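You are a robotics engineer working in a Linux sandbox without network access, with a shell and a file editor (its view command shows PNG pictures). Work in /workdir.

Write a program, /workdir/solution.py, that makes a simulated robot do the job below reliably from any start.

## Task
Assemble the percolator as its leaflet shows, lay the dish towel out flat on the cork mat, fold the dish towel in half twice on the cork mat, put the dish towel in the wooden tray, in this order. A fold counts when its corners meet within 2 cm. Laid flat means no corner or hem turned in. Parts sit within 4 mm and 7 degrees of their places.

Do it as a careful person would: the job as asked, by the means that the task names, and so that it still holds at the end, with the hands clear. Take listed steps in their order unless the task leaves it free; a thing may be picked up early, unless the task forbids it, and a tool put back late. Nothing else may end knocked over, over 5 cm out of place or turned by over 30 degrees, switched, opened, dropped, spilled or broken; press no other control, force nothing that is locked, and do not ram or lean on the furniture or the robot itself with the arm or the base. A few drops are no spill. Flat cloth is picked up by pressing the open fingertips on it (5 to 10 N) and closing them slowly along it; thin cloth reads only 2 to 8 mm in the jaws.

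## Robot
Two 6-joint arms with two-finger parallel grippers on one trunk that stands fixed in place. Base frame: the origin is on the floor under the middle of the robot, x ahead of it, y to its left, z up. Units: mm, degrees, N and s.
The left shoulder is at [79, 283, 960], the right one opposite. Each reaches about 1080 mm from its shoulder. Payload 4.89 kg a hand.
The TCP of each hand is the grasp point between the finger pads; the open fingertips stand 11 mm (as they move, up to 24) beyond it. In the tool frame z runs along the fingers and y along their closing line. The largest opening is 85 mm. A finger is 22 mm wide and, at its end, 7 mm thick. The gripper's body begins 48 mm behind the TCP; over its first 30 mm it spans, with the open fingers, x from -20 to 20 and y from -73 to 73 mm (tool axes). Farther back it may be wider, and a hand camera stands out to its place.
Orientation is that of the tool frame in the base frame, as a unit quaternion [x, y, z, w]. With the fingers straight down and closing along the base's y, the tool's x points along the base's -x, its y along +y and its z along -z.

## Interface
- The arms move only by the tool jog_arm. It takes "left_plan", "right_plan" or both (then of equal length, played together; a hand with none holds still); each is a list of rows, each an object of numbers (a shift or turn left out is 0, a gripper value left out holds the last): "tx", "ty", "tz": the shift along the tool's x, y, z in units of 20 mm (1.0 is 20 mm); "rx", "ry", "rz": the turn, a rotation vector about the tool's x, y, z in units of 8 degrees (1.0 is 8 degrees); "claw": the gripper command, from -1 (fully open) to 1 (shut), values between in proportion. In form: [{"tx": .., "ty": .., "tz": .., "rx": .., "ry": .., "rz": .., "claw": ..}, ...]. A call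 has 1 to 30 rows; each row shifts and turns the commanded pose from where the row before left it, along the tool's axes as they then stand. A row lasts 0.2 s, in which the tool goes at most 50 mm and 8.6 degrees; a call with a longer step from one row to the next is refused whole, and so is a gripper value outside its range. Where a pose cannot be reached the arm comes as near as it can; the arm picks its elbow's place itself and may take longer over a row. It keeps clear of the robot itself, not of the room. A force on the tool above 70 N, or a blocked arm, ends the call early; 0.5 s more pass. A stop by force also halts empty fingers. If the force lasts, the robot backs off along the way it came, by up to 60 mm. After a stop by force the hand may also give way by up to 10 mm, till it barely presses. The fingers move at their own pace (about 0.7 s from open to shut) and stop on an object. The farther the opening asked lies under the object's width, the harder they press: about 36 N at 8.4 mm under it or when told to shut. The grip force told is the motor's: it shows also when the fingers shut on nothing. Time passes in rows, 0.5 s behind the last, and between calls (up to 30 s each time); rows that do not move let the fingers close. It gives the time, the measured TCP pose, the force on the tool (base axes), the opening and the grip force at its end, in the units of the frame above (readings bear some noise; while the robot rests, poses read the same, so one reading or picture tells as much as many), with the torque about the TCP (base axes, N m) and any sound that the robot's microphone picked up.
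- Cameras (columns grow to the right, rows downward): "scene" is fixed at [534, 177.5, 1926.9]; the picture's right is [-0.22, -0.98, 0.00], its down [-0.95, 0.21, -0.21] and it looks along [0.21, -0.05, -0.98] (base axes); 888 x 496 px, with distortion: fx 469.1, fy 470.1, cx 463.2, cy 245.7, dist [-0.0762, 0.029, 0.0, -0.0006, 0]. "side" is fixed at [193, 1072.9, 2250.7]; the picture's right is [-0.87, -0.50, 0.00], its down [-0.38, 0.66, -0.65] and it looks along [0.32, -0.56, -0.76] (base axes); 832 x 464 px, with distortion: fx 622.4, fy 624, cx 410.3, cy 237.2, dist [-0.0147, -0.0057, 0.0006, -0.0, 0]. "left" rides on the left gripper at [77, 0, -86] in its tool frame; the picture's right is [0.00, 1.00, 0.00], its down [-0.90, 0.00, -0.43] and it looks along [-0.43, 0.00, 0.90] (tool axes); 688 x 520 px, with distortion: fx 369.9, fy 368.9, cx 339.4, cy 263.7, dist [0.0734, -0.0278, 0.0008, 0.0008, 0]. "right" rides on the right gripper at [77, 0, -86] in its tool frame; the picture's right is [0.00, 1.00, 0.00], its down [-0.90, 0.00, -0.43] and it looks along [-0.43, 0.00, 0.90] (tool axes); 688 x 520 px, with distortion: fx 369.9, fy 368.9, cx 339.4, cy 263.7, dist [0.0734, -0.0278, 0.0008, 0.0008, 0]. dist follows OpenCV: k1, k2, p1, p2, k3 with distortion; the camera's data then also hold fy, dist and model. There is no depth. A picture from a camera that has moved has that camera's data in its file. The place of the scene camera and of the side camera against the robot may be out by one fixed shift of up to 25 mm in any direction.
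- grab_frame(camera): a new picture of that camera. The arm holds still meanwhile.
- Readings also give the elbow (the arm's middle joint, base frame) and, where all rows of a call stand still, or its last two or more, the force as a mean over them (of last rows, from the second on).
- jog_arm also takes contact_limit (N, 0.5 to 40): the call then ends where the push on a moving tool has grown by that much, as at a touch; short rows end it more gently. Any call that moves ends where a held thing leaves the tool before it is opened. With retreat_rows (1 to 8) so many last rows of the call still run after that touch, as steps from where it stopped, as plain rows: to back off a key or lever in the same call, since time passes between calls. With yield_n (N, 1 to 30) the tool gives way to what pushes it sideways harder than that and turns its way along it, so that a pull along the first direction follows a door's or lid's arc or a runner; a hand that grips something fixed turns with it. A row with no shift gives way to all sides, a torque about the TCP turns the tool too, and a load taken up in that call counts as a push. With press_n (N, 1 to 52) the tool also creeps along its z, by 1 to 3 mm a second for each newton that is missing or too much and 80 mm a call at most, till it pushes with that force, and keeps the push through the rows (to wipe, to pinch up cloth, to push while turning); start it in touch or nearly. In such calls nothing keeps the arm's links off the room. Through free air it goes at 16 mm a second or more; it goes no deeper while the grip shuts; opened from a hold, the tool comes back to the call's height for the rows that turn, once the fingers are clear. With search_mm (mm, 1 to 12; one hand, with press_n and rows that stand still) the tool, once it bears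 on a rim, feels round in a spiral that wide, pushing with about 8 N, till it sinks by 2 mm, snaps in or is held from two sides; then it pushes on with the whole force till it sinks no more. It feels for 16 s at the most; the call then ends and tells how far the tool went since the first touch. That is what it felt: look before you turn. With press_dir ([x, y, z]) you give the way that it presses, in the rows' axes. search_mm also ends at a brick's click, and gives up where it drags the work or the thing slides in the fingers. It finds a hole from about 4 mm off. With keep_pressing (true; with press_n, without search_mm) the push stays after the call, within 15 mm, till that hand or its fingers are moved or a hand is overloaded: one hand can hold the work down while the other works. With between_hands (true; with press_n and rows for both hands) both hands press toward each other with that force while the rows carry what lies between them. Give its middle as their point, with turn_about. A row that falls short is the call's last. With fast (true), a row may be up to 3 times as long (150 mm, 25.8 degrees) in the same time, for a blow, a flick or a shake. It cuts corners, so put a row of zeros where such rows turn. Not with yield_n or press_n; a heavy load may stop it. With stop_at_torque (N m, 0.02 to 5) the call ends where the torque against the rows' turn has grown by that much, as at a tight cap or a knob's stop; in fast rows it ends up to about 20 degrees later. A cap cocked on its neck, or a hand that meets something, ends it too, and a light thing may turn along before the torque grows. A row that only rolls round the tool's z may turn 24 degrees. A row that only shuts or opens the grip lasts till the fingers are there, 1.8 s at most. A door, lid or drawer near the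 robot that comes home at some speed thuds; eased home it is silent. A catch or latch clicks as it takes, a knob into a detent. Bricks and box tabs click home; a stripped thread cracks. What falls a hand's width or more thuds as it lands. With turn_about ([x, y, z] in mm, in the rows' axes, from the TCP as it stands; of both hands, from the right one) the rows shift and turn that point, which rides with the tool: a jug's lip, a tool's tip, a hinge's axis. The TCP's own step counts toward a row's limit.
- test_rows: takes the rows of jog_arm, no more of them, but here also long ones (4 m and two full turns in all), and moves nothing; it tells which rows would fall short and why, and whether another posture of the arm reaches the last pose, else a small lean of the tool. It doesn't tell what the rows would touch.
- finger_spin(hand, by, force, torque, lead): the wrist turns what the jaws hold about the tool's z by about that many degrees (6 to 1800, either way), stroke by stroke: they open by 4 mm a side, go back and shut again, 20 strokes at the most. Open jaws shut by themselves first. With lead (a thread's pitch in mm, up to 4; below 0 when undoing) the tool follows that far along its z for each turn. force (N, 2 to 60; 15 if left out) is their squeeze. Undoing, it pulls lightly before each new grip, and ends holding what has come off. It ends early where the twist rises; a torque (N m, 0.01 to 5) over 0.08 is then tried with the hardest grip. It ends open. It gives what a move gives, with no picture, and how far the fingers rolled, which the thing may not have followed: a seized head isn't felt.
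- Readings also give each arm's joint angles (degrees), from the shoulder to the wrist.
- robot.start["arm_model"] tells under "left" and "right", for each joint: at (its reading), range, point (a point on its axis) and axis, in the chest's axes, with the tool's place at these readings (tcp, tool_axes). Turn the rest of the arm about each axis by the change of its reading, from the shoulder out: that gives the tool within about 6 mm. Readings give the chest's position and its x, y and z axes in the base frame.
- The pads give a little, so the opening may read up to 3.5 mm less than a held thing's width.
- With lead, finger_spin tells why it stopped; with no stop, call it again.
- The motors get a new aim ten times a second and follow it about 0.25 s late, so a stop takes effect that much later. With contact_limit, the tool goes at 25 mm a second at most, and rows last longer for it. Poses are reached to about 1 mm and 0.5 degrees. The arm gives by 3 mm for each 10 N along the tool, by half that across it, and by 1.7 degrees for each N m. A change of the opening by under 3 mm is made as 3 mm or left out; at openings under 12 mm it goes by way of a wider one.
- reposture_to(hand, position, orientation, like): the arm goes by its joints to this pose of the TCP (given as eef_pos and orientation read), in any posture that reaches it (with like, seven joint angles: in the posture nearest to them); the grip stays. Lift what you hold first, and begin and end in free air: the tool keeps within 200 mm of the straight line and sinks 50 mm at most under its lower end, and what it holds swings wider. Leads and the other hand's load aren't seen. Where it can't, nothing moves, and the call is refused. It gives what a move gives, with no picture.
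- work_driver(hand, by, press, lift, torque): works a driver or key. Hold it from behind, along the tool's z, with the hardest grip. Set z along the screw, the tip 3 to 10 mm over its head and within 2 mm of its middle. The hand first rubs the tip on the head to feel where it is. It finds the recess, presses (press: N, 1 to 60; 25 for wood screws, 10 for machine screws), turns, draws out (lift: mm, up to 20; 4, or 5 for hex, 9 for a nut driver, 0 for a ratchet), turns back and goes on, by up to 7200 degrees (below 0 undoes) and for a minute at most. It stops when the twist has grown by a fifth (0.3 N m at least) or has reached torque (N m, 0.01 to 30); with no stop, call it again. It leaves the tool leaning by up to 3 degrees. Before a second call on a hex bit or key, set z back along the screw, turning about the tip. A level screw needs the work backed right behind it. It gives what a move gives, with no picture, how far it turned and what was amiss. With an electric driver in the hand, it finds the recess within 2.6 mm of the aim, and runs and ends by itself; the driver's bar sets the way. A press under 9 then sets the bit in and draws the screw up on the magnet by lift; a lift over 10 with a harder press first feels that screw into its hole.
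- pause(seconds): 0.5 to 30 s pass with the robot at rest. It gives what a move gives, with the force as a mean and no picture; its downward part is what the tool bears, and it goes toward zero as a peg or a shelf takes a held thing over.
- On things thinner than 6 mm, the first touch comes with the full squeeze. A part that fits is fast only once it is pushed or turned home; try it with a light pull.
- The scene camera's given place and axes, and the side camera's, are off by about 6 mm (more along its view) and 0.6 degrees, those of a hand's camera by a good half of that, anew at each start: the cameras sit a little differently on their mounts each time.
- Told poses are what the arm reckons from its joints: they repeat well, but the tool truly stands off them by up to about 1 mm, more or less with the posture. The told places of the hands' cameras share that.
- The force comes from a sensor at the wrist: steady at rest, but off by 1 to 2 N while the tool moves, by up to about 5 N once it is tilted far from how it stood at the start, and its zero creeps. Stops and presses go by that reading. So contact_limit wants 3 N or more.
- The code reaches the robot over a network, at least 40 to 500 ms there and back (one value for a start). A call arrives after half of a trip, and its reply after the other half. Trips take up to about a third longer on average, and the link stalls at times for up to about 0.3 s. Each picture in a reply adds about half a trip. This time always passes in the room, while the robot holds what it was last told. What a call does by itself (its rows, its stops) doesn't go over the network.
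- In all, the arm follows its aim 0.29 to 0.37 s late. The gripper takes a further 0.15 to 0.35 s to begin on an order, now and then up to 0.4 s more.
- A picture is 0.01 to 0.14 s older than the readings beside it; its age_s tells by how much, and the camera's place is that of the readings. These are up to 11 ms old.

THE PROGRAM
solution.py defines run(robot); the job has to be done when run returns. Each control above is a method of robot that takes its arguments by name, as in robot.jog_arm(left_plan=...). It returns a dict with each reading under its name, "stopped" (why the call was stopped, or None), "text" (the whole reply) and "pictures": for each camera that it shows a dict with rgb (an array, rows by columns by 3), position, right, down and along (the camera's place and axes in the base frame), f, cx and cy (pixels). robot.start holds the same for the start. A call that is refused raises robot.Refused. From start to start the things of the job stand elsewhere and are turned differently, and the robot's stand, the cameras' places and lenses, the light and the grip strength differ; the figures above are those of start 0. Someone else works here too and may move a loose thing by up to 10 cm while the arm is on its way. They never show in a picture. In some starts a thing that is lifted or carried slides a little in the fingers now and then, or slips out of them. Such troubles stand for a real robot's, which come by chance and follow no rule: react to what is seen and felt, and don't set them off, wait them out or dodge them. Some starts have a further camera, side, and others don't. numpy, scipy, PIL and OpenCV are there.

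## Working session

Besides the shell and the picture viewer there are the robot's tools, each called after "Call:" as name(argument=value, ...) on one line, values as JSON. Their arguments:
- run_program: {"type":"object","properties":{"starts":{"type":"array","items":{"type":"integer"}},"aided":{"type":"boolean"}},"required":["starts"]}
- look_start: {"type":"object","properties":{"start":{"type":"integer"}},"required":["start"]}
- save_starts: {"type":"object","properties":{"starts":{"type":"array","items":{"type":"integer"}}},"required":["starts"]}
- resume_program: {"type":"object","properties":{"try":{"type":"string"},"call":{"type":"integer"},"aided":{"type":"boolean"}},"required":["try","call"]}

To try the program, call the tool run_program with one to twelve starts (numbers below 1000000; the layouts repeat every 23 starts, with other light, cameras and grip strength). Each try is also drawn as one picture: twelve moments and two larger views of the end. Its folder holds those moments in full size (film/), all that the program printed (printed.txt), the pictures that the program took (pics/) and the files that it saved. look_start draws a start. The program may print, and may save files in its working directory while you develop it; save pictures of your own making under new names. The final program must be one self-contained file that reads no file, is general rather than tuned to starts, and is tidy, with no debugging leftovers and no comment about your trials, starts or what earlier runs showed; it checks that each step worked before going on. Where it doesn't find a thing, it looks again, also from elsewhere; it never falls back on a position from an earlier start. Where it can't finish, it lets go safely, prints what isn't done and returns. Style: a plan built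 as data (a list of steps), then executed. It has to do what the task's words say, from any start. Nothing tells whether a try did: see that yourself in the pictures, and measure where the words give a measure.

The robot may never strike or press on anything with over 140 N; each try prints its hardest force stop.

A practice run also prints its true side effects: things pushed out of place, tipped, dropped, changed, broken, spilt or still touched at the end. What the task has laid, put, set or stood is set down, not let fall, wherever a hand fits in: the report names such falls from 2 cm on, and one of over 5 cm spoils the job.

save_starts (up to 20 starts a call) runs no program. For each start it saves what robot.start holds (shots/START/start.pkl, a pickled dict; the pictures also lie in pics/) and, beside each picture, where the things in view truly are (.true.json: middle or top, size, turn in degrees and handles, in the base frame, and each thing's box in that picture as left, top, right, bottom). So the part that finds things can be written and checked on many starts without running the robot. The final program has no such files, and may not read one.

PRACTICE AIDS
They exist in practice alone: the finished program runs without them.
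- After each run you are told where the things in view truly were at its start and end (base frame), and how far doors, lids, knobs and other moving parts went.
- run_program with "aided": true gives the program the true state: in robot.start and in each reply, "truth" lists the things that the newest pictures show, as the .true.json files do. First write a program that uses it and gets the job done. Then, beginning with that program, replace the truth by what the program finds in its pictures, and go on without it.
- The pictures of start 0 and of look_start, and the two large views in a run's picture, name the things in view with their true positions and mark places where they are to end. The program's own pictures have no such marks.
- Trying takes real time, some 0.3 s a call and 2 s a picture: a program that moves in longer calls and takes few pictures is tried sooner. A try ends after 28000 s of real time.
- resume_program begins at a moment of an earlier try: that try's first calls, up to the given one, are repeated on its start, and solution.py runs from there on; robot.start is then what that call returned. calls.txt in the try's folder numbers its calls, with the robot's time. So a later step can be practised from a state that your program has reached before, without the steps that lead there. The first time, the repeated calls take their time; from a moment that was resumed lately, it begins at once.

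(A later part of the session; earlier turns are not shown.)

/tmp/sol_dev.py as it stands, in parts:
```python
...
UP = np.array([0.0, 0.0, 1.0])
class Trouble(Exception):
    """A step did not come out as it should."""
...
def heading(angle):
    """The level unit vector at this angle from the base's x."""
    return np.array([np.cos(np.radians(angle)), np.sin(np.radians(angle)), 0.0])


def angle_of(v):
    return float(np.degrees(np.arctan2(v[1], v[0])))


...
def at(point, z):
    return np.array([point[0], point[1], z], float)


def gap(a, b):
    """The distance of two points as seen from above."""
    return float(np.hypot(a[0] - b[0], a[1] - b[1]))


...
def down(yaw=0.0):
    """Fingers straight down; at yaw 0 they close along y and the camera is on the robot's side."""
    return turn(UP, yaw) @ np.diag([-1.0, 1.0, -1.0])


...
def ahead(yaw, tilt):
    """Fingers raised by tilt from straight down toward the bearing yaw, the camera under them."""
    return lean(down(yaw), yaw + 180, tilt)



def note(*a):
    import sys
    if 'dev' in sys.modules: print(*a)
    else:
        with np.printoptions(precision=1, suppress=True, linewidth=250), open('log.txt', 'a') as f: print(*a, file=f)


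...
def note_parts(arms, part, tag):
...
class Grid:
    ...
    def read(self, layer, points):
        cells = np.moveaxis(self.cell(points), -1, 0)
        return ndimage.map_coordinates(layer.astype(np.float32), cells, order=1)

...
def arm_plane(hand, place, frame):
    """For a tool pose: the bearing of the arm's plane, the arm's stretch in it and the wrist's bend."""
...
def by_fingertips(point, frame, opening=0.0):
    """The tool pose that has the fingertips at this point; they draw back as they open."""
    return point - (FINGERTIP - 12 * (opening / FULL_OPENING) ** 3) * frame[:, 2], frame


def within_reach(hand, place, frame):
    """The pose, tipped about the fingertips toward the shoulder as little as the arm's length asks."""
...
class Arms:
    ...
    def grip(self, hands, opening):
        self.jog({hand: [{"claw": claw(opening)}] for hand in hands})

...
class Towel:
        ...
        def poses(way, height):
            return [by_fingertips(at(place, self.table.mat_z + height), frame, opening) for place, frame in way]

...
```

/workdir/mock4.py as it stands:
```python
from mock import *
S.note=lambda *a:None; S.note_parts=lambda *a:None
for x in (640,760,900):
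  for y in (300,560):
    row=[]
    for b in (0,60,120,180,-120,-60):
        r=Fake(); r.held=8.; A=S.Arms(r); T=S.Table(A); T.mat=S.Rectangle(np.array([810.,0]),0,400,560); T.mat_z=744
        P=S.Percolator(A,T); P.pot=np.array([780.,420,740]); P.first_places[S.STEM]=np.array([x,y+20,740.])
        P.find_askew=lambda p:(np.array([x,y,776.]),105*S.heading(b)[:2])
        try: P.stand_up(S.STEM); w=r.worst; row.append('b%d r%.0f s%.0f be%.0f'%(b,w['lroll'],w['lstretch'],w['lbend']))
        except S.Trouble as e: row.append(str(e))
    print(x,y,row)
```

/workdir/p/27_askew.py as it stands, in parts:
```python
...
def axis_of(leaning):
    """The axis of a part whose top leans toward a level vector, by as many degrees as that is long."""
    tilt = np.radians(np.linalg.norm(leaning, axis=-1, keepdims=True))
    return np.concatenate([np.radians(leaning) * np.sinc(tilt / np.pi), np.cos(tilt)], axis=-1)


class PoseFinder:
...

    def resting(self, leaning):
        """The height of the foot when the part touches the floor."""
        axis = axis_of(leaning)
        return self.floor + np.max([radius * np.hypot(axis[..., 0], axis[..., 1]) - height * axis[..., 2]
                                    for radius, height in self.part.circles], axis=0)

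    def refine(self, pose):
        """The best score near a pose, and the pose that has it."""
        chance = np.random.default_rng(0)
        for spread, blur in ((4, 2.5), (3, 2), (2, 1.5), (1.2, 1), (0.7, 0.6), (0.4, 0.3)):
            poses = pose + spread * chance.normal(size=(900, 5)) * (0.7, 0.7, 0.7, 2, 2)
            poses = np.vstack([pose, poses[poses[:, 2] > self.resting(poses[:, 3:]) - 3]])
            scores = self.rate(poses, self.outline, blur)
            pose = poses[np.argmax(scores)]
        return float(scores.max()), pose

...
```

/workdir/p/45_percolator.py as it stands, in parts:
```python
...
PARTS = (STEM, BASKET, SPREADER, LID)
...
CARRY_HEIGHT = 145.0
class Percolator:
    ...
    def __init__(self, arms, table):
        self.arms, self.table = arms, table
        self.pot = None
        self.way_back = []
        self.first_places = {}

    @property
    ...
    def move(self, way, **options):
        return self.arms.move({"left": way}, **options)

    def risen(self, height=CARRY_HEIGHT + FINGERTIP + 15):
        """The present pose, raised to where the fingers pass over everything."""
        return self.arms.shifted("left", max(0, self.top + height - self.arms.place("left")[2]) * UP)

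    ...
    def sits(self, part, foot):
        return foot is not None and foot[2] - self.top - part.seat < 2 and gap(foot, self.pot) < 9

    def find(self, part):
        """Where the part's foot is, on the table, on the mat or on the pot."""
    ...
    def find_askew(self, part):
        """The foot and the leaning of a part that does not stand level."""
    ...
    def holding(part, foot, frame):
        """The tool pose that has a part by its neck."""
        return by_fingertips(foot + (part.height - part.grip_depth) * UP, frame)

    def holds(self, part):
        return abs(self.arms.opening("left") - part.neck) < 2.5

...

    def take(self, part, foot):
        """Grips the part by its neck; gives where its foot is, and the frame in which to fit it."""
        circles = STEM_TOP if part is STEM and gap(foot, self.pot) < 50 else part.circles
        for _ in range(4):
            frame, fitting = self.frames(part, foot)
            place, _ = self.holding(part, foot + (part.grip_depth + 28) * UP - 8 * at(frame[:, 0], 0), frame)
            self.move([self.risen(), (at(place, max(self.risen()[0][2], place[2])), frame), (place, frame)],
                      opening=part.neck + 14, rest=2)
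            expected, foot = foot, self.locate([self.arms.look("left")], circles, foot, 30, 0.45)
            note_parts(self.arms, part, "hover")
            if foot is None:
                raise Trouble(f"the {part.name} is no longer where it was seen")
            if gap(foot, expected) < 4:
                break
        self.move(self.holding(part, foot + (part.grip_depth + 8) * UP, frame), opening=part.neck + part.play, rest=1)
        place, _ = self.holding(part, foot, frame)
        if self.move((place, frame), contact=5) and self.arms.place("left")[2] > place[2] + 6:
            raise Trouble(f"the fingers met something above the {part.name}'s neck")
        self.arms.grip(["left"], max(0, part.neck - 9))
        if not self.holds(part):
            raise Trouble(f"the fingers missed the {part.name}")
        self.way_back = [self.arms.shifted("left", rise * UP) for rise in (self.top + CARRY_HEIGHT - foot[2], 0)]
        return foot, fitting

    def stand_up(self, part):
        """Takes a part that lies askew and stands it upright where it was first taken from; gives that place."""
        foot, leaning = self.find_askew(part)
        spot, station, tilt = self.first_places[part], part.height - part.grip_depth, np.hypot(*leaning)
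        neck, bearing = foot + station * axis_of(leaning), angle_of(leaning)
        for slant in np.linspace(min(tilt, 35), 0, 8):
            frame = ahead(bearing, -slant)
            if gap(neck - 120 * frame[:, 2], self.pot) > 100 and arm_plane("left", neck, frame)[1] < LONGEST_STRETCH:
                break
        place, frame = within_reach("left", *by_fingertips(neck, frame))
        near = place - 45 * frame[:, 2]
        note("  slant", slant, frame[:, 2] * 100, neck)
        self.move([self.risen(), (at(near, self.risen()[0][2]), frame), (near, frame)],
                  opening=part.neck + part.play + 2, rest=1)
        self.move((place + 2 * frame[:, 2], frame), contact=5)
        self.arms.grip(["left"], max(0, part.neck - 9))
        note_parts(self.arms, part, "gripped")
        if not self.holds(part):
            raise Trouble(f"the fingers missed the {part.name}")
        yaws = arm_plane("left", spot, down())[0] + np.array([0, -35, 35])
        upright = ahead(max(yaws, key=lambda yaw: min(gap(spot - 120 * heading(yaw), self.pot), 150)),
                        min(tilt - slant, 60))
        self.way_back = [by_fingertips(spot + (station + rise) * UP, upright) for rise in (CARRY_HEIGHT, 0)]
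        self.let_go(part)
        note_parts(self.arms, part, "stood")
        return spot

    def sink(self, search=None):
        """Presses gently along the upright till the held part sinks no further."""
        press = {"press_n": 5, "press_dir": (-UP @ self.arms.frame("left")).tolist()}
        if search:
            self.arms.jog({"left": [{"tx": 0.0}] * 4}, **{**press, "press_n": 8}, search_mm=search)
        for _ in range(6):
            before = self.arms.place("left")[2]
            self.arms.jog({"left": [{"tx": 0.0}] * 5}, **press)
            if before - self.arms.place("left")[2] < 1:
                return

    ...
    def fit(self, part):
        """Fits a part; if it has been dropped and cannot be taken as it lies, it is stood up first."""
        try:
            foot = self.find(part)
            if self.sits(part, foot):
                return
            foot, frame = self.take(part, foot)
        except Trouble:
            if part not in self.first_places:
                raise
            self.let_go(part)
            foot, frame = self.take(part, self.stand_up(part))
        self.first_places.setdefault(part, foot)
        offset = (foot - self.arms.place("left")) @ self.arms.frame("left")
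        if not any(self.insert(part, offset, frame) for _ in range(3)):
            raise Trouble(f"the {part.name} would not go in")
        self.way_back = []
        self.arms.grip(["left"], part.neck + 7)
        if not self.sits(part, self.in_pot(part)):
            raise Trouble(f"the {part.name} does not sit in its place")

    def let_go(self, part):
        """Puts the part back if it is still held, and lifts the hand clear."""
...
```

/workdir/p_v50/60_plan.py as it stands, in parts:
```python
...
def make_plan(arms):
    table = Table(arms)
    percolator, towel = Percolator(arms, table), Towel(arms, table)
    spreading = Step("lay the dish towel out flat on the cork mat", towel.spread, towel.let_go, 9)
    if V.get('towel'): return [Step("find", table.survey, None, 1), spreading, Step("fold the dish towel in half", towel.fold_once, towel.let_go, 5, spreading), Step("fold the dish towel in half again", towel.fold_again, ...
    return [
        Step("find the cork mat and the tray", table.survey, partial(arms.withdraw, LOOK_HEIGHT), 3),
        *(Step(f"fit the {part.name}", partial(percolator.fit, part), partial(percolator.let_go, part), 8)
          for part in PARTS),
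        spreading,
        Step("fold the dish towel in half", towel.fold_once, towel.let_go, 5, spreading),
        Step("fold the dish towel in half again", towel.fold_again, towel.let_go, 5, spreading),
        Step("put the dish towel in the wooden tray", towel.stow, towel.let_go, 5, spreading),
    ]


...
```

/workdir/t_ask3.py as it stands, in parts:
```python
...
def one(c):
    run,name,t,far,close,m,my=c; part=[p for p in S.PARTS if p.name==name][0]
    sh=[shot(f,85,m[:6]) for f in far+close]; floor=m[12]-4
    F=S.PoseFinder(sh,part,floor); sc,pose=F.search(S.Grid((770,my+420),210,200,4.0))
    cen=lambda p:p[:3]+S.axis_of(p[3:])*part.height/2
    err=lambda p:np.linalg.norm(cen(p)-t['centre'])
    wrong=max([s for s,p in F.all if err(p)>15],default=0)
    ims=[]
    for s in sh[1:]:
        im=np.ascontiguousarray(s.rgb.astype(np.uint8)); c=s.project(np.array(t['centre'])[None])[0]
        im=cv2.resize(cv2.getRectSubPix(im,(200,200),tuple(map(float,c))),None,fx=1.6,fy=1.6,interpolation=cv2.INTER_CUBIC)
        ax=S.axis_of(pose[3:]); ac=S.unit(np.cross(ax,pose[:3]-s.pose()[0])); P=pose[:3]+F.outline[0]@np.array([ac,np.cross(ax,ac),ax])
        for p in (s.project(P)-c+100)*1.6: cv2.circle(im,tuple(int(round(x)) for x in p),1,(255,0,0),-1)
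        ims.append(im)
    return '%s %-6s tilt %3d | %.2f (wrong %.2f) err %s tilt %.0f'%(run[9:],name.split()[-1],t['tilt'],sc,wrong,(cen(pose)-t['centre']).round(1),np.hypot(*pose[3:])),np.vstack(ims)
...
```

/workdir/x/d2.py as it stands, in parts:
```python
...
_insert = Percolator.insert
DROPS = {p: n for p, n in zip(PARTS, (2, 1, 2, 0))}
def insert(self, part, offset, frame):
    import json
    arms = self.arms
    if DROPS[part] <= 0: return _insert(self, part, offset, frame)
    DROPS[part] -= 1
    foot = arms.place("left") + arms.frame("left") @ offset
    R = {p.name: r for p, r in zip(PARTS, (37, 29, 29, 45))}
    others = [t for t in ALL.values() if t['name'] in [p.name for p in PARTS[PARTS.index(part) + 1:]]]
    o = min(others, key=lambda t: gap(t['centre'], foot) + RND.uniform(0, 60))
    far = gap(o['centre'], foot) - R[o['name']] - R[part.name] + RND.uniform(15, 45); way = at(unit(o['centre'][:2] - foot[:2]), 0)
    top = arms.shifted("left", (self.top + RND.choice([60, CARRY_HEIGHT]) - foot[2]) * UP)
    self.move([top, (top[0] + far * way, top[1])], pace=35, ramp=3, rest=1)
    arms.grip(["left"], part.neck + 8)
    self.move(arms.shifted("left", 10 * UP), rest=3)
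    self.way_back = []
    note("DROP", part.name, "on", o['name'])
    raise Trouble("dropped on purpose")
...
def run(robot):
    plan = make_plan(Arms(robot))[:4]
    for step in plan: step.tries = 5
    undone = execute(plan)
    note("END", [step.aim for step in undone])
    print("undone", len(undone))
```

```bash
cd /workdir; for s in 100 101 102 103 105 108 109 110; do echo "== $s"; grep -E "^DROP|askew|slant|gripped|stood|TROUBLE|fits" runs/051_start$s/log.txt | awk '!s[$0]++' | cut -c1-150 | head -32; done
```

```text
== 100
DROP pump stem on coffee pot lid
TROUBLE dropped on purpose
  fits [0.27, 0.27, 0.29, 0.31, 0.7]
  askew 0.6965005009571354 [712.1 586.6 752.7 -19.5  -5.2]
 . find_askew r275 t118  l[653,612,989] w85.2 r[651,-332,991] w85.2
 . find_askew r280 t122  l[654,550,988] w85.2 r[651,-332,991] w85.2
  fits [0.25, 0.56, 0.65, 0.67, 0.69]
  askew 0.6876933436957444 [712.2 586.8 752.4 -19.6  -5.3] [690.8 581.  812.4] 20.260522016023078
PART pump stem askew [691, 581, 812] tilt 20 z 734 pot [931.6, 495.6]
  slant 20.260522016023078 [ 33.4   9.  -93.8] [678.1 577.6 848.1]
PART pump stem gripped [690, 581, 812] tilt 20 z 734 pot [931.6, 495.6]
PART pump stem stood [638, 559, 804] tilt 0 z 740 pot [931.6, 495.6]
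DROP coffee basket on spreader plate
  fits [0.53, 0.56, 0.58, 0.59, 0.6]
  askew 0.5952970990452904 [765.  446.7 713.2  -5.5   1.6]
 . find_askew r583 t288  l[726,478,906] w85.2 r[651,-332,991] w85.2
 . find_askew r591 t292  l[726,416,907] w85.2 r[651,-332,991] w85.2
  fits [0.52, 0.53, 0.53, 0.54, 0.55]
  askew 0.5463775259673207 [764.1 446.7 713.3  -3.9   1. ] [762.9 447.  731.3] 4.046928619524521
PART coffee basket askew [679, 442, 769] tilt 90 z 732 pot [931.6, 495.6]
  slant 4.046928619524521 [  6.8  -1.7 -99.8] [762.8 447.  733.3]
PART coffee basket gripped [679, 442, 769] tilt 90 z 732 pot [931.6, 495.6]
TROUBLE the fingers missed the coffee basket
  fits [0.33, 0.54, 0.57, 0.58, 0.59]
  askew 0.5934547210877515 [763.  445.  713.8  -2.6   5.1]
 . find_askew r687 t350  l[726,478,908] w84.8 r[651,-332,991] w85.2
 . find_askew r694 t355  l[726,416,907] w84.8 r[651,-332,991] w85.2
  fits [0.5, 0.5, 0.53, 0.55, 0.55]
  askew 0.5542081851730608 [759.4 442.7 714.8   3.6   8.5] [760.5 445.4 732.6] 9.261340748393176
  slant 9.261340748393176 [ -6.2 -14.8 -98.7] [760.7 445.7 734.5]
  fits [0.33, 0.54, 0.55, 0.59, 0.59]
  askew 0.5904659403510963 [766.2 445.8 714.3  -5.1   2.7]
== 101
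DROP pump stem on coffee basket
TROUBLE dropped on purpose
  fits [0.29, 0.29, 0.29, 0.31, 0.59]
  askew 0.5934155531570912 [662.1 373.  763.8  -4.9  41.4]
 . find_askew r327 t121  l[620,445,987] w85.1 r[652,-433,992] w85.1
 . find_askew r334 t125  l[621,385,987] w85.1 r[652,-433,992] w85.1
  fits [0.18, 0.18, 0.18, 0.19, 0.58]
  askew 0.5823190862545085 [662.4 373.3 763.9  -4.9  41.3] [657.4 415.5 811.8] 41.5729063533938
PART pump stem askew [658, 416, 812] tilt 41 z 732 pot [891.6, 346.4]
  slant 35.0 [  6.7 -57.  -81.9] [654.4 440.5 840.2]
PART pump stem gripped [657, 416, 812] tilt 41 z 731 pot [891.6, 346.4]
PART pump stem stood [661, 486, 804] tilt 0 z 740 pot [891.6, 346.4]
TROUBLE the pump stem slipped out of the fingers
  fits [0.28, 0.28, 0.29, 0.3, 0.35]
  askew 0.3456013471337177 [ 663.3  431.1  778.1 -104.7  -23.2]
 . find_askew r590 t260  l[568,450,933] w85.1 r[652,-434,993] w85.1
 . find_askew r598 t264  l[566,387,936] w85.1 r[652,-434,993] w85.1
  fits [0.18, 0.28, 0.29, 0.33, 0.35]
  askew 0.3468181273722106 [ 659.8  431.2  773.4 -102.4  -22.6] [599.4 417.9 757. ] 104.9072509527409
PART pump stem askew [604, 421, 750] tilt 113 z 685 pot [891.6, 346.4]
TROUBLE the pump stem was not found
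  fits [0.27, 0.28, 0.28, 0.28, 0.4]
  askew 0.39937750443175407 [ 660.2  430.7  773.7 -102.7  -22.6]
 . find_askew r726 t336  l[564,448,932] w85.1 r[652,-434,992] w85.1
 . find_askew r732 t340  l[563,387,932] w85.1 r[652,-434,992] w85.1
  fits [0.17, 0.19, 0.25, 0.33, 0.34]
  askew 0.33988937418493403 [ 660.5  430.7  775.7 -103.7  -21.7] [600.2 418.1 758.1] 105.92535566401152
== 102
DROP pump stem on coffee pot lid
TROUBLE dropped on purpose
DROP pump stem on spreader plate
  fits [0.29, 0.3, 0.31, 0.32, 0.47]
  askew 0.46612134929473154 [638.3 462.1 776.8 -32.4  99.8]
 . find_askew r321 t122  l[583,552,935] w85.2 r[652,-434,992] w85.2
 . find_askew r327 t125  l[582,490,936] w85.2 r[652,-434,992] w85.2
  fits [0.21, 0.22, 0.25, 0.36, 0.49]
  askew 0.48715337370792916 [638.1 462.4 776.3 -32.6  99.6] [618.9 521.2 760. ] 104.81204085242389
PART pump stem askew [620, 522, 760] tilt 105 z 706 pot [945.8, 404.1]
  slant 35.0 [ 17.9 -54.5 -81.9] [607.4 556.1 750.2]
PART pump stem gripped [618, 521, 760] tilt 105 z 706 pot [945.8, 404.1]
PART pump stem stood [648, 456, 804] tilt 0 z 740 pot [945.8, 404.1]
DROP coffee basket on coffee pot lid
  fits [0.54, 0.56, 0.59, 0.61, 0.61]
  askew 0.6135195040312329 [678.8 348.  713.6  -2.3  -0.4]
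 . find_askew r556 t242  l[642,379,906] w85.2 r[652,-434,992] w85.2
 . find_askew r563 t246  l[642,316,908] w85.2 r[652,-434,992] w85.2
  fits [0.54, 0.54, 0.57, 0.58, 0.58]
  askew 0.5798245248314323 [676.5 345.9 713.9   1.6   3.6] [677.  347.  731.9] 3.9617194723712204
PART coffee basket askew [798, 480, 768] tilt 25 z 736 pot [945.8, 404.1]
  slant 3.9617194723712204 [ -2.8  -6.3 -99.8] [677.1 347.1 733.9]
PART coffee basket gripped [798, 480, 768] tilt 25 z 736 pot [945.8, 404.1]
TROUBLE the fingers missed the coffee basket
  fits [0.55, 0.57, 0.59, 0.63, 0.63]
  askew 0.634660521512981 [692.2 411.1 714.2  -5.2  -0.3]
 . find_askew r648 t292  l[653,441,909] w85.2 r[652,-434,992] w85.2
 . find_askew r653 t296  l[654,381,907] w85.2 r[652,-434,992] w85.2
  fits [0.54, 0.55, 0.56, 0.58, 0.59]
  askew 0.590936460222946 [688.  412.5 714.2   1.8  -2.7] [688.5 411.7 732.2] 3.2509576373878843
  slant 3.2509576373878843 [ -3.2   4.7 -99.8] [688.6 411.6 734.2]
  fits [0.56, 0.57, 0.58, 0.62, 0.63]
== 103
DROP pump stem on coffee basket
TROUBLE dropped on purpose
  fits [0.3, 0.32, 0.33, 0.43, 0.46]
  askew 0.45707940828018073 [670.1 453.6 776.5   6.1 103.9]
 . find_askew r315 t116  l[637,546,936] w84.8 r[655,-432,993] w85.1
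 . find_askew r321 t120  l[637,485,936] w84.8 r[655,-432,993] w85.1
  fits [0.2, 0.2, 0.21, 0.38, 0.46]
  askew 0.461779483191886 [670.2 453.9 775.1   5.6 103. ] [673.6 516.1 760.5] 103.16414462297018
PART pump stem askew [672, 516, 760] tilt 105 z 703 pot [917.4, 425.5]
  slant 35.0 [ -3.1 -57.3 -81.9] [675.7 553.1 751.8]
PART pump stem gripped [673, 516, 760] tilt 105 z 703 pot [917.4, 425.5]
PART pump stem stood [644, 485, 804] tilt 0 z 740 pot [917.4, 425.5]
DROP pump stem on coffee pot lid
  fits [0.26, 0.26, 0.29, 0.3, 0.41]
  askew 0.4123823158188966 [955.5 503.5 763.1 -37.9  -0.6]
 . find_askew r523 t228  l[880,533,989] w85.1 r[655,-432,993] w85.1
 . find_askew r532 t231  l[880,473,990] w85.1 r[655,-432,993] w85.1
  fits [0.18, 0.2, 0.2, 0.2, 0.25]
  askew 0.2486327240073209 [961.4 496.7 754.  -24.3  -8.5] [935.1 487.5 811.7] 25.77210405026991
PART pump stem askew [172, 434, 20] tilt 105 z -42 pot [917.4, 425.5]
TROUBLE the pump stem was not found
  fits [0.28, 0.28, 0.3, 0.33, 0.43]
  askew 0.4280415070284739 [954.6 503.4 759.7 -36.   -0.4]
 . find_askew r676 t301  l[879,534,988] w85.1 r[655,-432,993] w85.1
 . find_askew r685 t305  l[880,472,987] w85.1 r[654,-432,993] w85.1
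  fits [0.19, 0.19, 0.21, 0.21, 0.25]
  askew 0.25393502345001423 [957.9 497.3 758.4 -23.1  -6.7] [932.8 490.  816.8] 24.101260936793373
  fits [0.27, 0.29, 0.29, 0.32, 0.42]
  askew 0.4170396264064756 [954.  503.5 758.8 -34.6  -0.7]
 . find_askew r816 t373  l[882,533,988] w85.1 r[655,-432,993] w85.1
 . find_askew r824 t377  l[881,472,986] w85.1 r[654,-432,993] w85.1
  fits [0.2, 0.2, 0.21, 0.23, 0.24]
== 105
DROP pump stem on coffee basket
TROUBLE dropped on purpose
  fits [0.26, 0.27, 0.27, 0.29, 0.35]
  askew 0.35486557980580596 [658.3 378.5 749.9  -0.3   0.2]
 . find_askew r301 t102  l[621,410,990] w85.1 r[654,-433,993] w85.1
 . find_askew r308 t106  l[621,349,990] w85.1 r[654,-433,993] w85.1
  fits [0.17, 0.27, 0.3, 0.41, 0.41]
  askew 0.4131909670508891 [657.9 378.6 764.3  -0.1   0.4] [657.7 379.  828.3] 0.3883720097988917
PART pump stem askew [659, 379, 840] tilt 0 z 776 pot [912.8, 375.9]
  slant 0.3883720097988917 [   0.2   -0.6 -100. ] [657.6 379.3 866.3]
PART pump stem gripped [658, 379, 840] tilt 0 z 776 pot [912.8, 375.9]
PART pump stem stood [678, 467, 804] tilt 0 z 740 pot [912.8, 375.9]
TROUBLE the pump stem is no longer where it was seen
DROP pump stem on coffee pot lid
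  fits [0.28, 0.28, 0.3, 0.66, 0.68]
  askew 0.6798632501354789 [756.7 527.4 752.7 -19.9   4.4]
 . find_askew r504 t211  l[699,564,989] w85.1 r[654,-433,992] w85.1
 . find_askew r511 t215  l[698,502,988] w85.1 r[654,-432,993] w85.1
  fits [0.21, 0.3, 0.65, 0.68, 0.68]
  askew 0.6816157594912111 [756.8 527.2 752.6 -19.9   4.7] [735.  532.4 812.5] 20.457821072318577
PART pump stem askew [736, 532, 813] tilt 20 z 735 pot [912.8, 375.9]
  slant 20.457821072318577 [ 34.   -8.1 -93.7] [722.1 535.4 848.1]
PART pump stem gripped [736, 532, 812] tilt 20 z 735 pot [912.8, 375.9]
PART pump stem stood [680, 469, 804] tilt 0 z 740 pot [912.8, 375.9]
DROP coffee basket on spreader plate
  fits [0.52, 0.54, 0.56, 0.65, 0.67]
  askew 0.6737638933384782 [768.7 356.9 743.5 -26.    4.1]
 . find_askew r738 t334  l[724,390,936] w85.1 r[654,-432,992] w85.1
 . find_askew r744 t338  l[724,327,935] w85.1 r[654,-433,992] w85.1
  fits [0.45, 0.46, 0.54, 0.6, 0.61]
  askew 0.6103213870694532 [743.9 357.8 742.9  13.3   3.2] [748.  358.8 760.4] 13.715652653555892
PART coffee basket askew [757, 360, 765] tilt 16 z 738 pot [912.8, 375.9]
== 108
DROP pump stem on spreader plate
TROUBLE dropped on purpose
  fits [0.27, 0.28, 0.3, 0.31, 0.44]
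  askew 0.4445572831743752 [726.1 457.7 776.5 -71.   75. ]
 . find_askew r273 t103  l[647,534,937] w85.1 r[654,-432,994] w85.1
 . find_askew r279 t107  l[646,472,937] w85.1 r[654,-432,994] w85.1
  fits [0.18, 0.21, 0.27, 0.28, 0.47]
  askew 0.46893452971552757 [725.1 459.2 777.5 -71.9  76.3] [682.6 504.2 761.1] 104.84874330789529
PART pump stem askew [682, 503, 760] tilt 105 z 694 pot [910.5, 313.3]
  slant 35.0 [ 39.4 -41.7 -81.9] [657.4 531.  751.4]
PART pump stem gripped [682, 503, 760] tilt 105 z 694 pot [910.5, 313.3]
PART pump stem stood [692, 489, 804] tilt 0 z 740 pot [910.5, 313.3]
DROP pump stem on coffee basket
  fits [0.26, 0.26, 0.27, 0.27, 0.46]
  askew 0.4642269243602452 [687.2 449.7 776.7  31.8  98.4]
 . find_askew r481 t207  l[670,540,938] w85.1 r[654,-432,994] w85.1
 . find_askew r488 t211  l[669,478,937] w85.1 r[654,-432,994] w85.1
  fits [0.19, 0.2, 0.2, 0.23, 0.48]
  askew 0.48432993885064746 [687.1 451.6 778.4  33.3  99.9] [706.6 510.2 761.6] 105.30058516190341
PART pump stem askew [706, 510, 760] tilt 105 z 698 pot [910.5, 313.3]
  slant 35.0 [-18.1 -54.4 -81.9] [718.2 545.  751.5]
PART pump stem gripped [706, 510, 760] tilt 105 z 698 pot [910.5, 313.3]
PART pump stem stood [694, 491, 804] tilt 0 z 740 pot [910.5, 313.3]
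DROP coffee basket on spreader plate
TROUBLE the coffee basket in the fingers, or the pot, is not seen
== 109
DROP pump stem on coffee pot lid
TROUBLE dropped on purpose
  fits [0.33, 0.33, 0.35, 0.37, 0.53]
  askew 0.5285576702788594 [829.5 526.6 777.8 -83.3 -64.9]
 . find_askew r273 t107  l[744,520,937] w85.2 r[654,-333,994] w85.2
 . find_askew r279 t110  l[745,458,937] w85.2 r[654,-333,994] w85.2
  fits [0.2, 0.26, 0.29, 0.41, 0.52]
  askew 0.5249401628490732 [829.3 526.2 777.7 -83.3 -64.5] [780.4 488.4 760.8] 105.34143363246514
PART pump stem askew [781, 489, 760] tilt 105 z 701 pot [946.6, 430.4]
  slant 35.0 [ 45.4  35.1 -81.9] [751.5 466.  750.8]
PART pump stem gripped [791, 477, 760] tilt 105 z 696 pot [946.6, 430.4]
TROUBLE the fingers missed the pump stem
  fits [0.33, 0.33, 0.35, 0.36, 0.51]
  askew 0.5082763380420032 [845.8 504.8 778.4 -93.  -50.7]
 . find_askew r438 t190  l[755,506,937] w85.2 r[654,-333,994] w85.2
 . find_askew r446 t194  l[755,445,936] w85.2 r[654,-333,994] w85.2
  fits [0.23, 0.23, 0.24, 0.3, 0.5]
  askew 0.5028755678148653 [845.8 504.8 777.6 -93.1 -50.8] [791.8 475.3 759.9] 106.10428755119827
PART pump stem askew [792, 476, 760] tilt 105 z 694 pot [946.6, 430.4]
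  slant 35.0 [ 50.4  27.5 -81.9] [759.8 457.9 749.3]
PART pump stem gripped [785, 485, 760] tilt 105 z 702 pot [946.6, 430.4]
  fits [0.36, 0.37, 0.4, 0.41, 0.52]
  askew 0.5211955611262261 [844.2 507.8 778.1 -89.2 -56.9]
 . find_askew r607 t274  l[755,506,937] w85.2 r[654,-333,994] w85.2
 . find_askew r614 t278  l[755,443,936] w85.2 r[654,-333,994] w85.2
  fits [0.24, 0.24, 0.29, 0.42, 0.51]
  askew 0.5116415500111302 [843.8 507.6 778.4 -89.3 -56.8] [791.9 474.5 760.9] 105.86251520725402
PART pump stem askew [792, 475, 760] tilt 105 z 696 pot [946.6, 430.4]
  slant 35.0 [ 48.4  30.8 -81.9] [761.  454.9 750.5]
PART pump stem gripped [778, 487, 760] tilt 105 z 700 pot [946.6, 430.4]
PART pump stem stood [785, 486, 760] tilt 105 z 703 pot [946.6, 430.4]
TROUBLE the pump stem is no longer where it was seen
== 110
DROP pump stem on spreader plate
TROUBLE dropped on purpose
  fits [0.26, 0.26, 0.27, 0.27, 0.29]
  askew 0.2890982674792801 [881.8 304.2 748.1  13.6 -14.3]
 . find_askew r247 t100  l[860,319,984] w85.1 r[653,-433,992] w85.1
 . find_askew r256 t103  l[860,258,984] w85.1 r[653,-433,992] w85.1
  fits [0.22, 0.22, 0.22, 0.22, 0.22]
  askew 0.22435057351858487 [879.9 304.2 755.   14.9 -14.3] [896.3 288.6 814.9] 20.646270984574723
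PART pump stem askew [538, 318, 64] tilt 0 z 0 pot [921.5, 318.6]
TROUBLE the pump stem was not found
  fits [0.27, 0.27, 0.28, 0.28, 0.31]
  askew 0.3083924820557092 [902.7 367.4 755.  -27.6  -5.5]
 . find_askew r405 t168  l[836,392,988] w85.1 r[653,-433,993] w85.1
 . find_askew r416 t171  l[837,331,987] w85.1 r[653,-433,992] w85.1
  fits [0.18, 0.18, 0.18, 0.19, 0.2]
  askew 0.2000062602570046 [892.9 378.4 765.4 -13.7 -20.7] [878.  356.  823.5] 24.809242084201873
  fits [0.27, 0.27, 0.27, 0.28, 0.3]
  askew 0.30363060547644005 [880.8 304.7 748.7  13.8 -15. ]
 . find_askew r558 t236  l[859,320,984] w85.1 r[653,-433,993] w85.1
 . find_askew r564 t239  l[860,257,986] w85.1 r[653,-433,992] w85.1
  fits [0.22, 0.23, 0.23, 0.23, 0.24]
  askew 0.23771778340696373 [922.6 318.1 759.9 -21.1   8.4] [899.6 327.2 819. ] 22.673038842888545
  fits [0.26, 0.27, 0.27, 0.27, 0.27]
  askew 0.27312556961660134 [907.3 273.2 745.2  -6.1   6.6]
 . find_askew r695 t302  l[864,310,984] w85.1 r[653,-433,992] w85.1
 . find_askew r700 t305  l[864,250,984] w85.1 r[653,-433,992] w85.1
  askew 0.2213591011682432 [881.2 304.5 748.2  13.1 -14.2] [895.6 289.  808.6] 19.331274464945068
```

```bash
cd /workdir; grep -A9 "slant" runs/051_start109/log.txt | cut -c1-170 | head -40; grep -E "^DROP|^PART|TROUBLE" runs/051_start109/log.txt | tail -8| cut -c1-150; echo; grep -A30 "stood" runs/051_start101/log.txt | cut -c1-150|head -40; echo;  grep -E "^DROP|^PART|TROUBLE" runs/051_start105/log.txt | tail -22| cut -c1-150
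```

```text
  slant 35.0 [ 45.4  35.1 -81.9] [751.5 466.  750.8]
 . stand_up r320 t129  l[720,442,806] w22.4 r[654,-333,994] w85.2
 . stand_up r324 t130 stopped in row 1 (left hand): the force on the tool changed by as much l[727,447,796] w22.4 r[654,-333,994] w85.2
 . grip r327 t132  l[726,447,797] w2.0 r[654,-333,994] w85.2
PART pump stem gripped [791, 477, 760] tilt 105 z 696 pot [946.6, 430.4]
TROUBLE the fingers missed the pump stem
 . grip r329 t134  l[726,447,797] w10.0 r[654,-333,994] w85.2
 . let_go r331 t135  l[727,447,923] w10.0 r[654,-333,994] w85.2
STEP fit the pump stem 2
 . look_round r336 t140  l[695,508,1029] w85.2 r[654,-333,994] w85.2
--
  slant 35.0 [ 50.4  27.5 -81.9] [759.8 457.9 749.3]
 . stand_up r485 t213  l[725,439,805] w22.0 r[654,-333,994] w85.2
 . stand_up r490 t215 stopped in row 2 (left hand): the force on the tool changed by as much l[735,444,791] w22.0 r[654,-333,994] w85.2
 . grip r493 t216  l[735,444,791] w4.0 r[654,-333,994] w85.2
PART pump stem gripped [785, 485, 760] tilt 105 z 702 pot [946.6, 430.4]
TROUBLE the fingers missed the pump stem
 . grip r497 t218  l[734,444,790] w12.0 r[654,-333,994] w85.2
 . let_go r499 t219  l[734,445,924] w12.0 r[654,-333,994] w85.2
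STEP fit the pump stem 3
 . look_round r505 t224  l[695,508,1028] w85.2 r[654,-333,994] w85.2
--
  slant 35.0 [ 48.4  30.8 -81.9] [761.  454.9 750.5]
 . stand_up r652 t297  l[728,434,806] w21.6 r[654,-333,994] w85.2
 . stand_up r656 t300 stopped in row 2 (left hand): the force on the tool changed by as much l[747,445,775] w21.6 r[654,-333,994] w85.2
 . grip r659 t301  l[746,445,777] w7.6 r[654,-333,994] w85.2
PART pump stem gripped [778, 487, 760] tilt 105 z 700 pot [946.6, 430.4]
 . let_go r673 t308  l[776,509,984] w7.6 r[654,-333,994] w85.2
 . let_go r675 t310  l[776,508,882] w7.6 r[654,-333,994] w85.2
 . let_go r679 t312  l[776,508,848] w7.6 r[654,-333,994] w85.2
 . grip r681 t313  l[776,508,848] w15.6 r[654,-333,994] w85.2
 . let_go r684 t314  l[776,510,923] w15.6 r[654,-333,994] w85.2
PART pump stem gripped [778, 487, 760] tilt 105 z 700 pot [946.6, 430.4]
PART pump stem stood [785, 486, 760] tilt 105 z 703 pot [946.6, 430.4]
PART pump stem hover
TROUBLE the pump stem is no longer where it was seen
PART pump stem round
PART pump stem done
PART pump stem askew
TROUBLE the pump stem was not found

PART pump stem stood [661, 486, 804] tilt 0 z 740 pot [891.6, 346.4]
 . take r404 t160  l[667,481,918] w22.4 r[652,-433,992] w85.1
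  locate (37, 2) 0.71 [660.2 485.1]
PART pump stem hover [661, 486, 804] tilt 0 z 740 pot [891.6, 346.4]
 . take r410 t162  l[660,484,899] w19.6 r[652,-433,992] w85.1
 . take r413 t165  l[660,486,865] w19.6 r[652,-433,992] w85.1
 . grip r416 t167  l[660,486,865] w8.1 r[652,-433,992] w85.1
 . insert r420 t170 stopped in row 9 (left hand): the held thing left the tool; the comman l[664,384,1010] w0.0 r[652,-434,992] w85.1
 . insert r423 t171  l[663,364,1010] w0.0 r[652,-434,992] w85.1
 . grip r425 t173  l[663,364,1010] w16.0 r[652,-434,992] w85.1
 . insert r427 t175  l[663,363,1020] w16.0 r[652,-434,992] w85.1
DROP pump stem on coffee basket
TROUBLE dropped on purpose
 . grip r428 t176  l[663,363,1020] w24.1 r[652,-434,992] w85.1
 . let_go r430 t178  l[663,363,1020] w24.1 r[652,-434,992] w85.1
STEP fit the pump stem 2
 . look_round r434 t180  l[694,408,1028] w85.1 r[652,-434,992] w85.1
 . look_round r438 t183  l[842,408,1028] w85.1 r[652,-434,992] w85.1
  locate (43, 114.5) 0.72 [891.6 345.9]
  locate (37, 2) 0.68 [660.2 453.2]
PART pump stem round [661, 453, 804] tilt 0 z 740 pot [891.6, 346.4]
 . take r447 t188  l[667,450,920] w22.1 r[652,-434,992] w85.1
  locate (37, 2) 0.68 [660.8 452.5]
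PART pump stem hover [661, 453, 804] tilt 0 z 740 pot [891.6, 346.4]
 . take r452 t191  l[662,453,898] w18.8 r[652,-434,992] w85.1
 . take r455 t193  l[660,452,865] w18.8 r[652,-434,992] w85.1
 . grip r458 t194  l[660,452,865] w8.1 r[652,-434,992] w85.1
 . insert r465 t198 stopped in row 10 (left hand): the held thing left the tool; the comma l[799,435,1009] w0.0 r[652,-434,992] w85.1
 . insert r469 t200  l[890,424,1010] w0.0 r[652,-434,992] w85.1
PART pump stem beside [604, 421, 750] tilt 113 z 685 pot [891.6, 346.4]
TROUBLE the pump stem slipped out of the fingers

PART coffee basket hover [757, 360, 765] tilt 16 z 738 pot [912.8, 375.9]
PART coffee basket askew [757, 360, 765] tilt 16 z 738 pot [912.8, 375.9]
PART coffee basket gripped [757, 361, 765] tilt 16 z 738 pot [912.8, 375.9]
PART coffee basket stood [659, 359, 758] tilt 0 z 740 pot [912.8, 375.9]
PART coffee basket hover [659, 359, 758] tilt 0 z 740 pot [912.8, 375.9]
PART coffee basket beside [913, 457, 902] tilt 1 z 883 pot [912.8, 375.9]
PART coffee basket over [912, 375, 894] tilt 0 z 875 pot [912.8, 375.9]
PART coffee basket done [912, 375, 834] tilt 0 z 816 pot [912.8, 375.9]
PART spreader plate round [784, 362, 746] tilt 0 z 740 pot [912.8, 375.9]
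PART spreader plate hover [784, 362, 746] tilt 0 z 740 pot [912.8, 375.9]
DROP spreader plate on coffee pot lid
TROUBLE dropped on purpose
PART spreader plate round [835, 394, 746] tilt 180 z 740 pot [912.8, 375.9]
PART spreader plate hover [835, 394, 746] tilt 180 z 740 pot [912.8, 375.9]
PART spreader plate askew [835, 394, 746] tilt 180 z 740 pot [912.8, 375.9]
PART spreader plate gripped [838, 393, 748] tilt 166 z 735 pot [912.8, 375.9]
TROUBLE the fingers missed the spreader plate
PART spreader plate round [840, 392, 746] tilt 180 z 740 pot [912.8, 375.9]
PART spreader plate hover [840, 392, 746] tilt 180 z 740 pot [912.8, 375.9]
PART spreader plate askew
PART spreader plate gripped
TROUBLE the fingers missed the spreader plate
```

```bash
cd /workdir; python3 - <<'E'
s=open('p/45_percolator.py').read()
a=s.index('    def stand_up('); b=s.index('    def sink(')
s=s[:a]+'''    def stand_up(self, part):
        """Takes a part that lies askew by its neck, and stands it where it was first taken from."""
        foot, leaning = self.find_askew(part)
        tilt, bearing, station = np.hypot(*leaning), angle_of(leaning), part.height - part.grip_depth
        if tilt < 4 and foot[2] < self.top + 7:
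            return
        neck, spot = foot + station * axis_of(leaning), self.first_places[part]
        slant = np.interp(tilt, (0, 35, 105), (0, 35, 15)) if gap(neck + 60 * heading(bearing), self.pot) > 100 else 0
        place, frame = within_reach("left", *by_fingertips(neck, ahead(bearing, -slant)))
        near = place - (part.grip_depth + 20) * frame[:, 2]
        note("  slant", slant, frame[:, 2] * 100, neck)
        self.move([self.risen(), (at(near, self.risen()[0][2]), frame), (near, frame)],
                  opening=part.neck + part.play + 2, rest=1)
        self.close_on(part, place + 2 * frame[:, 2], frame)
        note_parts(self.arms, part, "gripped")
        tilt += np.degrees(np.arcsin(frame[:, 2] @ heading(bearing)))
        yaw = max(arm_plane("left", spot, down())[0] + np.array([0, -35, 35]),
                  key=lambda way: min(gap(spot - 120 * heading(way), self.pot), 150))
        neck = spot + station * axis_of(max(0, tilt - 70) * heading(yaw)[:2])
        self.way_back = [by_fingertips(neck + rise * UP, ahead(yaw, min(tilt, 70))) for rise in (CARRY_HEIGHT, 0)]
        self.let_go(part)

'''+s[b:]
s=s.replace('''        place, _ = self.holding(part, foot, frame)
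        if self.move((place, frame), contact=5) and self.arms.place("left")[2] > place[2] + 6:
            raise Trouble(f"the fingers met something above the {part.name}'s neck")
        self.arms.grip(["left"], max(0, part.neck - 9))
        if not self.holds(part):
            raise Trouble(f"the fingers missed the {part.name}")
''','''        self.close_on(part, *self.holding(part, foot, frame))
        self.first_places.setdefault(part, foot)
''')
s=s.replace('''    def take(self, part, foot):''','''    def close_on(self, part, place, frame):
        """Feels its way to the pose and shuts the fingers on the part's neck."""
        if self.move((place, frame), contact=5) and self.arms.place("left")[2] > place[2] + 6:
            raise Trouble(f"the fingers met something above the {part.name}'s neck")
        self.arms.grip(["left"], max(0, part.neck - 9))
        if not self.holds(part):
            raise Trouble(f"the fingers missed the {part.name}")

    def take(self, part, foot):''')
a=s.index('        """Fits a part; if it has been'); b=s.index('        offset = (foot - self.arms.place("left")) @ self.arms.frame("left")\n        if not any')
s=s[:a]+'''        """Fits a part. Once it has been lifted it may have fallen askew, so every other try first sees to that."""
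        self.tries[part] += 1
        if part in self.first_places and self.tries[part] % 2:
            self.stand_up(part)
        foot = self.find(part)
        if self.sits(part, foot):
            return
        foot, frame = self.take(part, foot)
'''+s[b:]
s=s.replace("        self.first_places = {}\n","        self.first_places, self.tries = {}, dict.fromkeys(PARTS, 0)\n")
open('p/45_percolator.py','w').write(s)
s=open('p/27_askew.py').read()
a=s.index('    def resting'); b=s.index('    def refine')
s=s[:a]+'''    def resting(self, leaning):
        """The height of the foot when the part touches the floor."""
        axis, widest = axis_of(leaning), max(self.part.circles)[0]
        return self.floor + np.max([radius * np.hypot(axis[..., 0], axis[..., 1]) - height * axis[..., 2]
                                    for radius, height in ((widest, 0), *self.part.circles)], axis=0)

'''+s[b:]
s=s.replace("self.resting(poses[:, 3:]) - 3","self.resting(poses[:, 3:]) - 4")
open('p/27_askew.py','w').write(s)
s=open('p/60_plan.py').read()
s=s.replace("partial(percolator.let_go, part), 8)","partial(percolator.let_go, part), 10)")
open('p/60_plan.py','w').write(s)
E
sed -i 's/zip(PARTS, (2, 1, 2, 0))/zip(PARTS, (1, 1, 1, 0))/; s/RND.choice(\[60, CARRY_HEIGHT\])/RND.choice([50, 70])/; s/step.tries = 5/step.tries = 6/' x/d2.py
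./mk.sh x/d2.py; python3 mock4.py
sed -i 's/wrong=max(\[s for s,p in F.all if err(p)>15\],default=0)/wrong=0/; s/^    Image.fromarray.*//' t_ask3.py; time OMP_NUM_THREADS=1 python3 t_ask3.py 050 3 basket;  OMP_NUM_THREADS=1 python3 t_ask3.py 050 8 plate; OMP_NUM_THREADS=1 python3 t_ask3.py 050 8 lid
```

```text
1912 solution.py
640 300 ['b0 r6 s745 be252', 'b60 r51 s620 be250', 'b120 r102 s535 be252', 'b180 r178 s533 be252', 'b-120 r106 s559 be252', 'b-60 r48 s711 be252']
640 560 ['b0 r20 s751 be250', 'b60 r25 s722 be250', 'b120 r76 s574 be250', 'b180 r144 s532 be250', 'b-120 r136 s535 be250', 'b-60 r77 s621 be248']
760 300 ['b0 r6 s801 be235', 'b60 r52 s719 be233', 'b120 r106 s600 be235', 'b180 r179 s537 be235', 'b-120 r109 s648 be235', 'b-60 r50 s802 be235']
760 560 ['b0 r18 s803 be234', 'b60 r30 s800 be234', 'b120 r84 s660 be234', 'b180 r152 s536 be234', 'b-120 r137 s642 be232', 'b-60 r74 s719 be232']
900 300 ['b0 r19 s801 be200', 'b60 r49 s803 be201', 'b120 r113 s763 be201', 'b180 r179 s662 be201', 'b-120 r111 s762 be201', 'b-60 r52 s802 be201']
900 560 ['b0 r23 s804 be205', 'b60 r33 s804 be206', 'b120 r90 s772 be207', 'b180 r158 s648 be207', 'b-120 r134 s764 be205', 'b-60 r68 s802 be207']
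100 basket tilt   3 | 0.81 (wrong 0.00) err [ 0.2 -0.4 -1. ] tilt 4
103 basket tilt   3 | 0.83 (wrong 0.00) err [ 2.2 -0.3  0.2] tilt 7
104 basket tilt   3 | 0.82 (wrong 0.00) err [-0.7  1.9 -0.2] tilt 5
110 basket tilt   3 | 0.80 (wrong 0.00) err [ 0.5 -1.3 -1.8] tilt 3
105 basket tilt   5 | 0.86 (wrong 0.00) err [ 0.2 -0.9 -1.2] tilt 7
109 basket tilt  14 | 0.81 (wrong 0.00) err [ 1.2 -0.8 -1.3] tilt 14
101 basket tilt  43 | 0.69 (wrong 0.00) err [ 0.1 -1.1 -1.3] tilt 42
107 basket tilt  90 | 0.59 (wrong 0.00) err [ 202.3 -136.4    2.6] tilt 38
108 basket tilt  90 | 0.38 (wrong 0.00) err [ 145.3 -141.4    3. ] tilt 45
102 plate  tilt  10 | 0.91 (wrong 0.00) err [-0.4 -0.7 -1. ] tilt 9
103 plate  tilt  11 | 0.92 (wrong 0.00) err [2.  1.  0.6] tilt 10
105 plate  tilt  25 | 0.90 (wrong 0.00) err [-0.1  0.  -0.5] tilt 25
107 plate  tilt  25 | 0.84 (wrong 0.00) err [-1.3 -0.6  0.4] tilt 25
110 plate  tilt  25 | 0.84 (wrong 0.00) err [-0.2 -0.6 -0. ] tilt 25
101 plate  tilt  28 | 0.86 (wrong 0.00) err [-0.3 -0.7 -0.8] tilt 29
105 lid    tilt  10 | 0.80 (wrong 0.00) err [ 0.3 -0.5 -1.3] tilt 9
109 lid    tilt  34 | 0.62 (wrong 0.00) err [ 0.6 -0.5  0. ] tilt 33
102 lid    tilt  39 | 0.76 (wrong 0.00) err [-1.4 -0.6  0.2] tilt 38
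real	0m33.506s
user	0m59.605s
sys	0m3.291s
```

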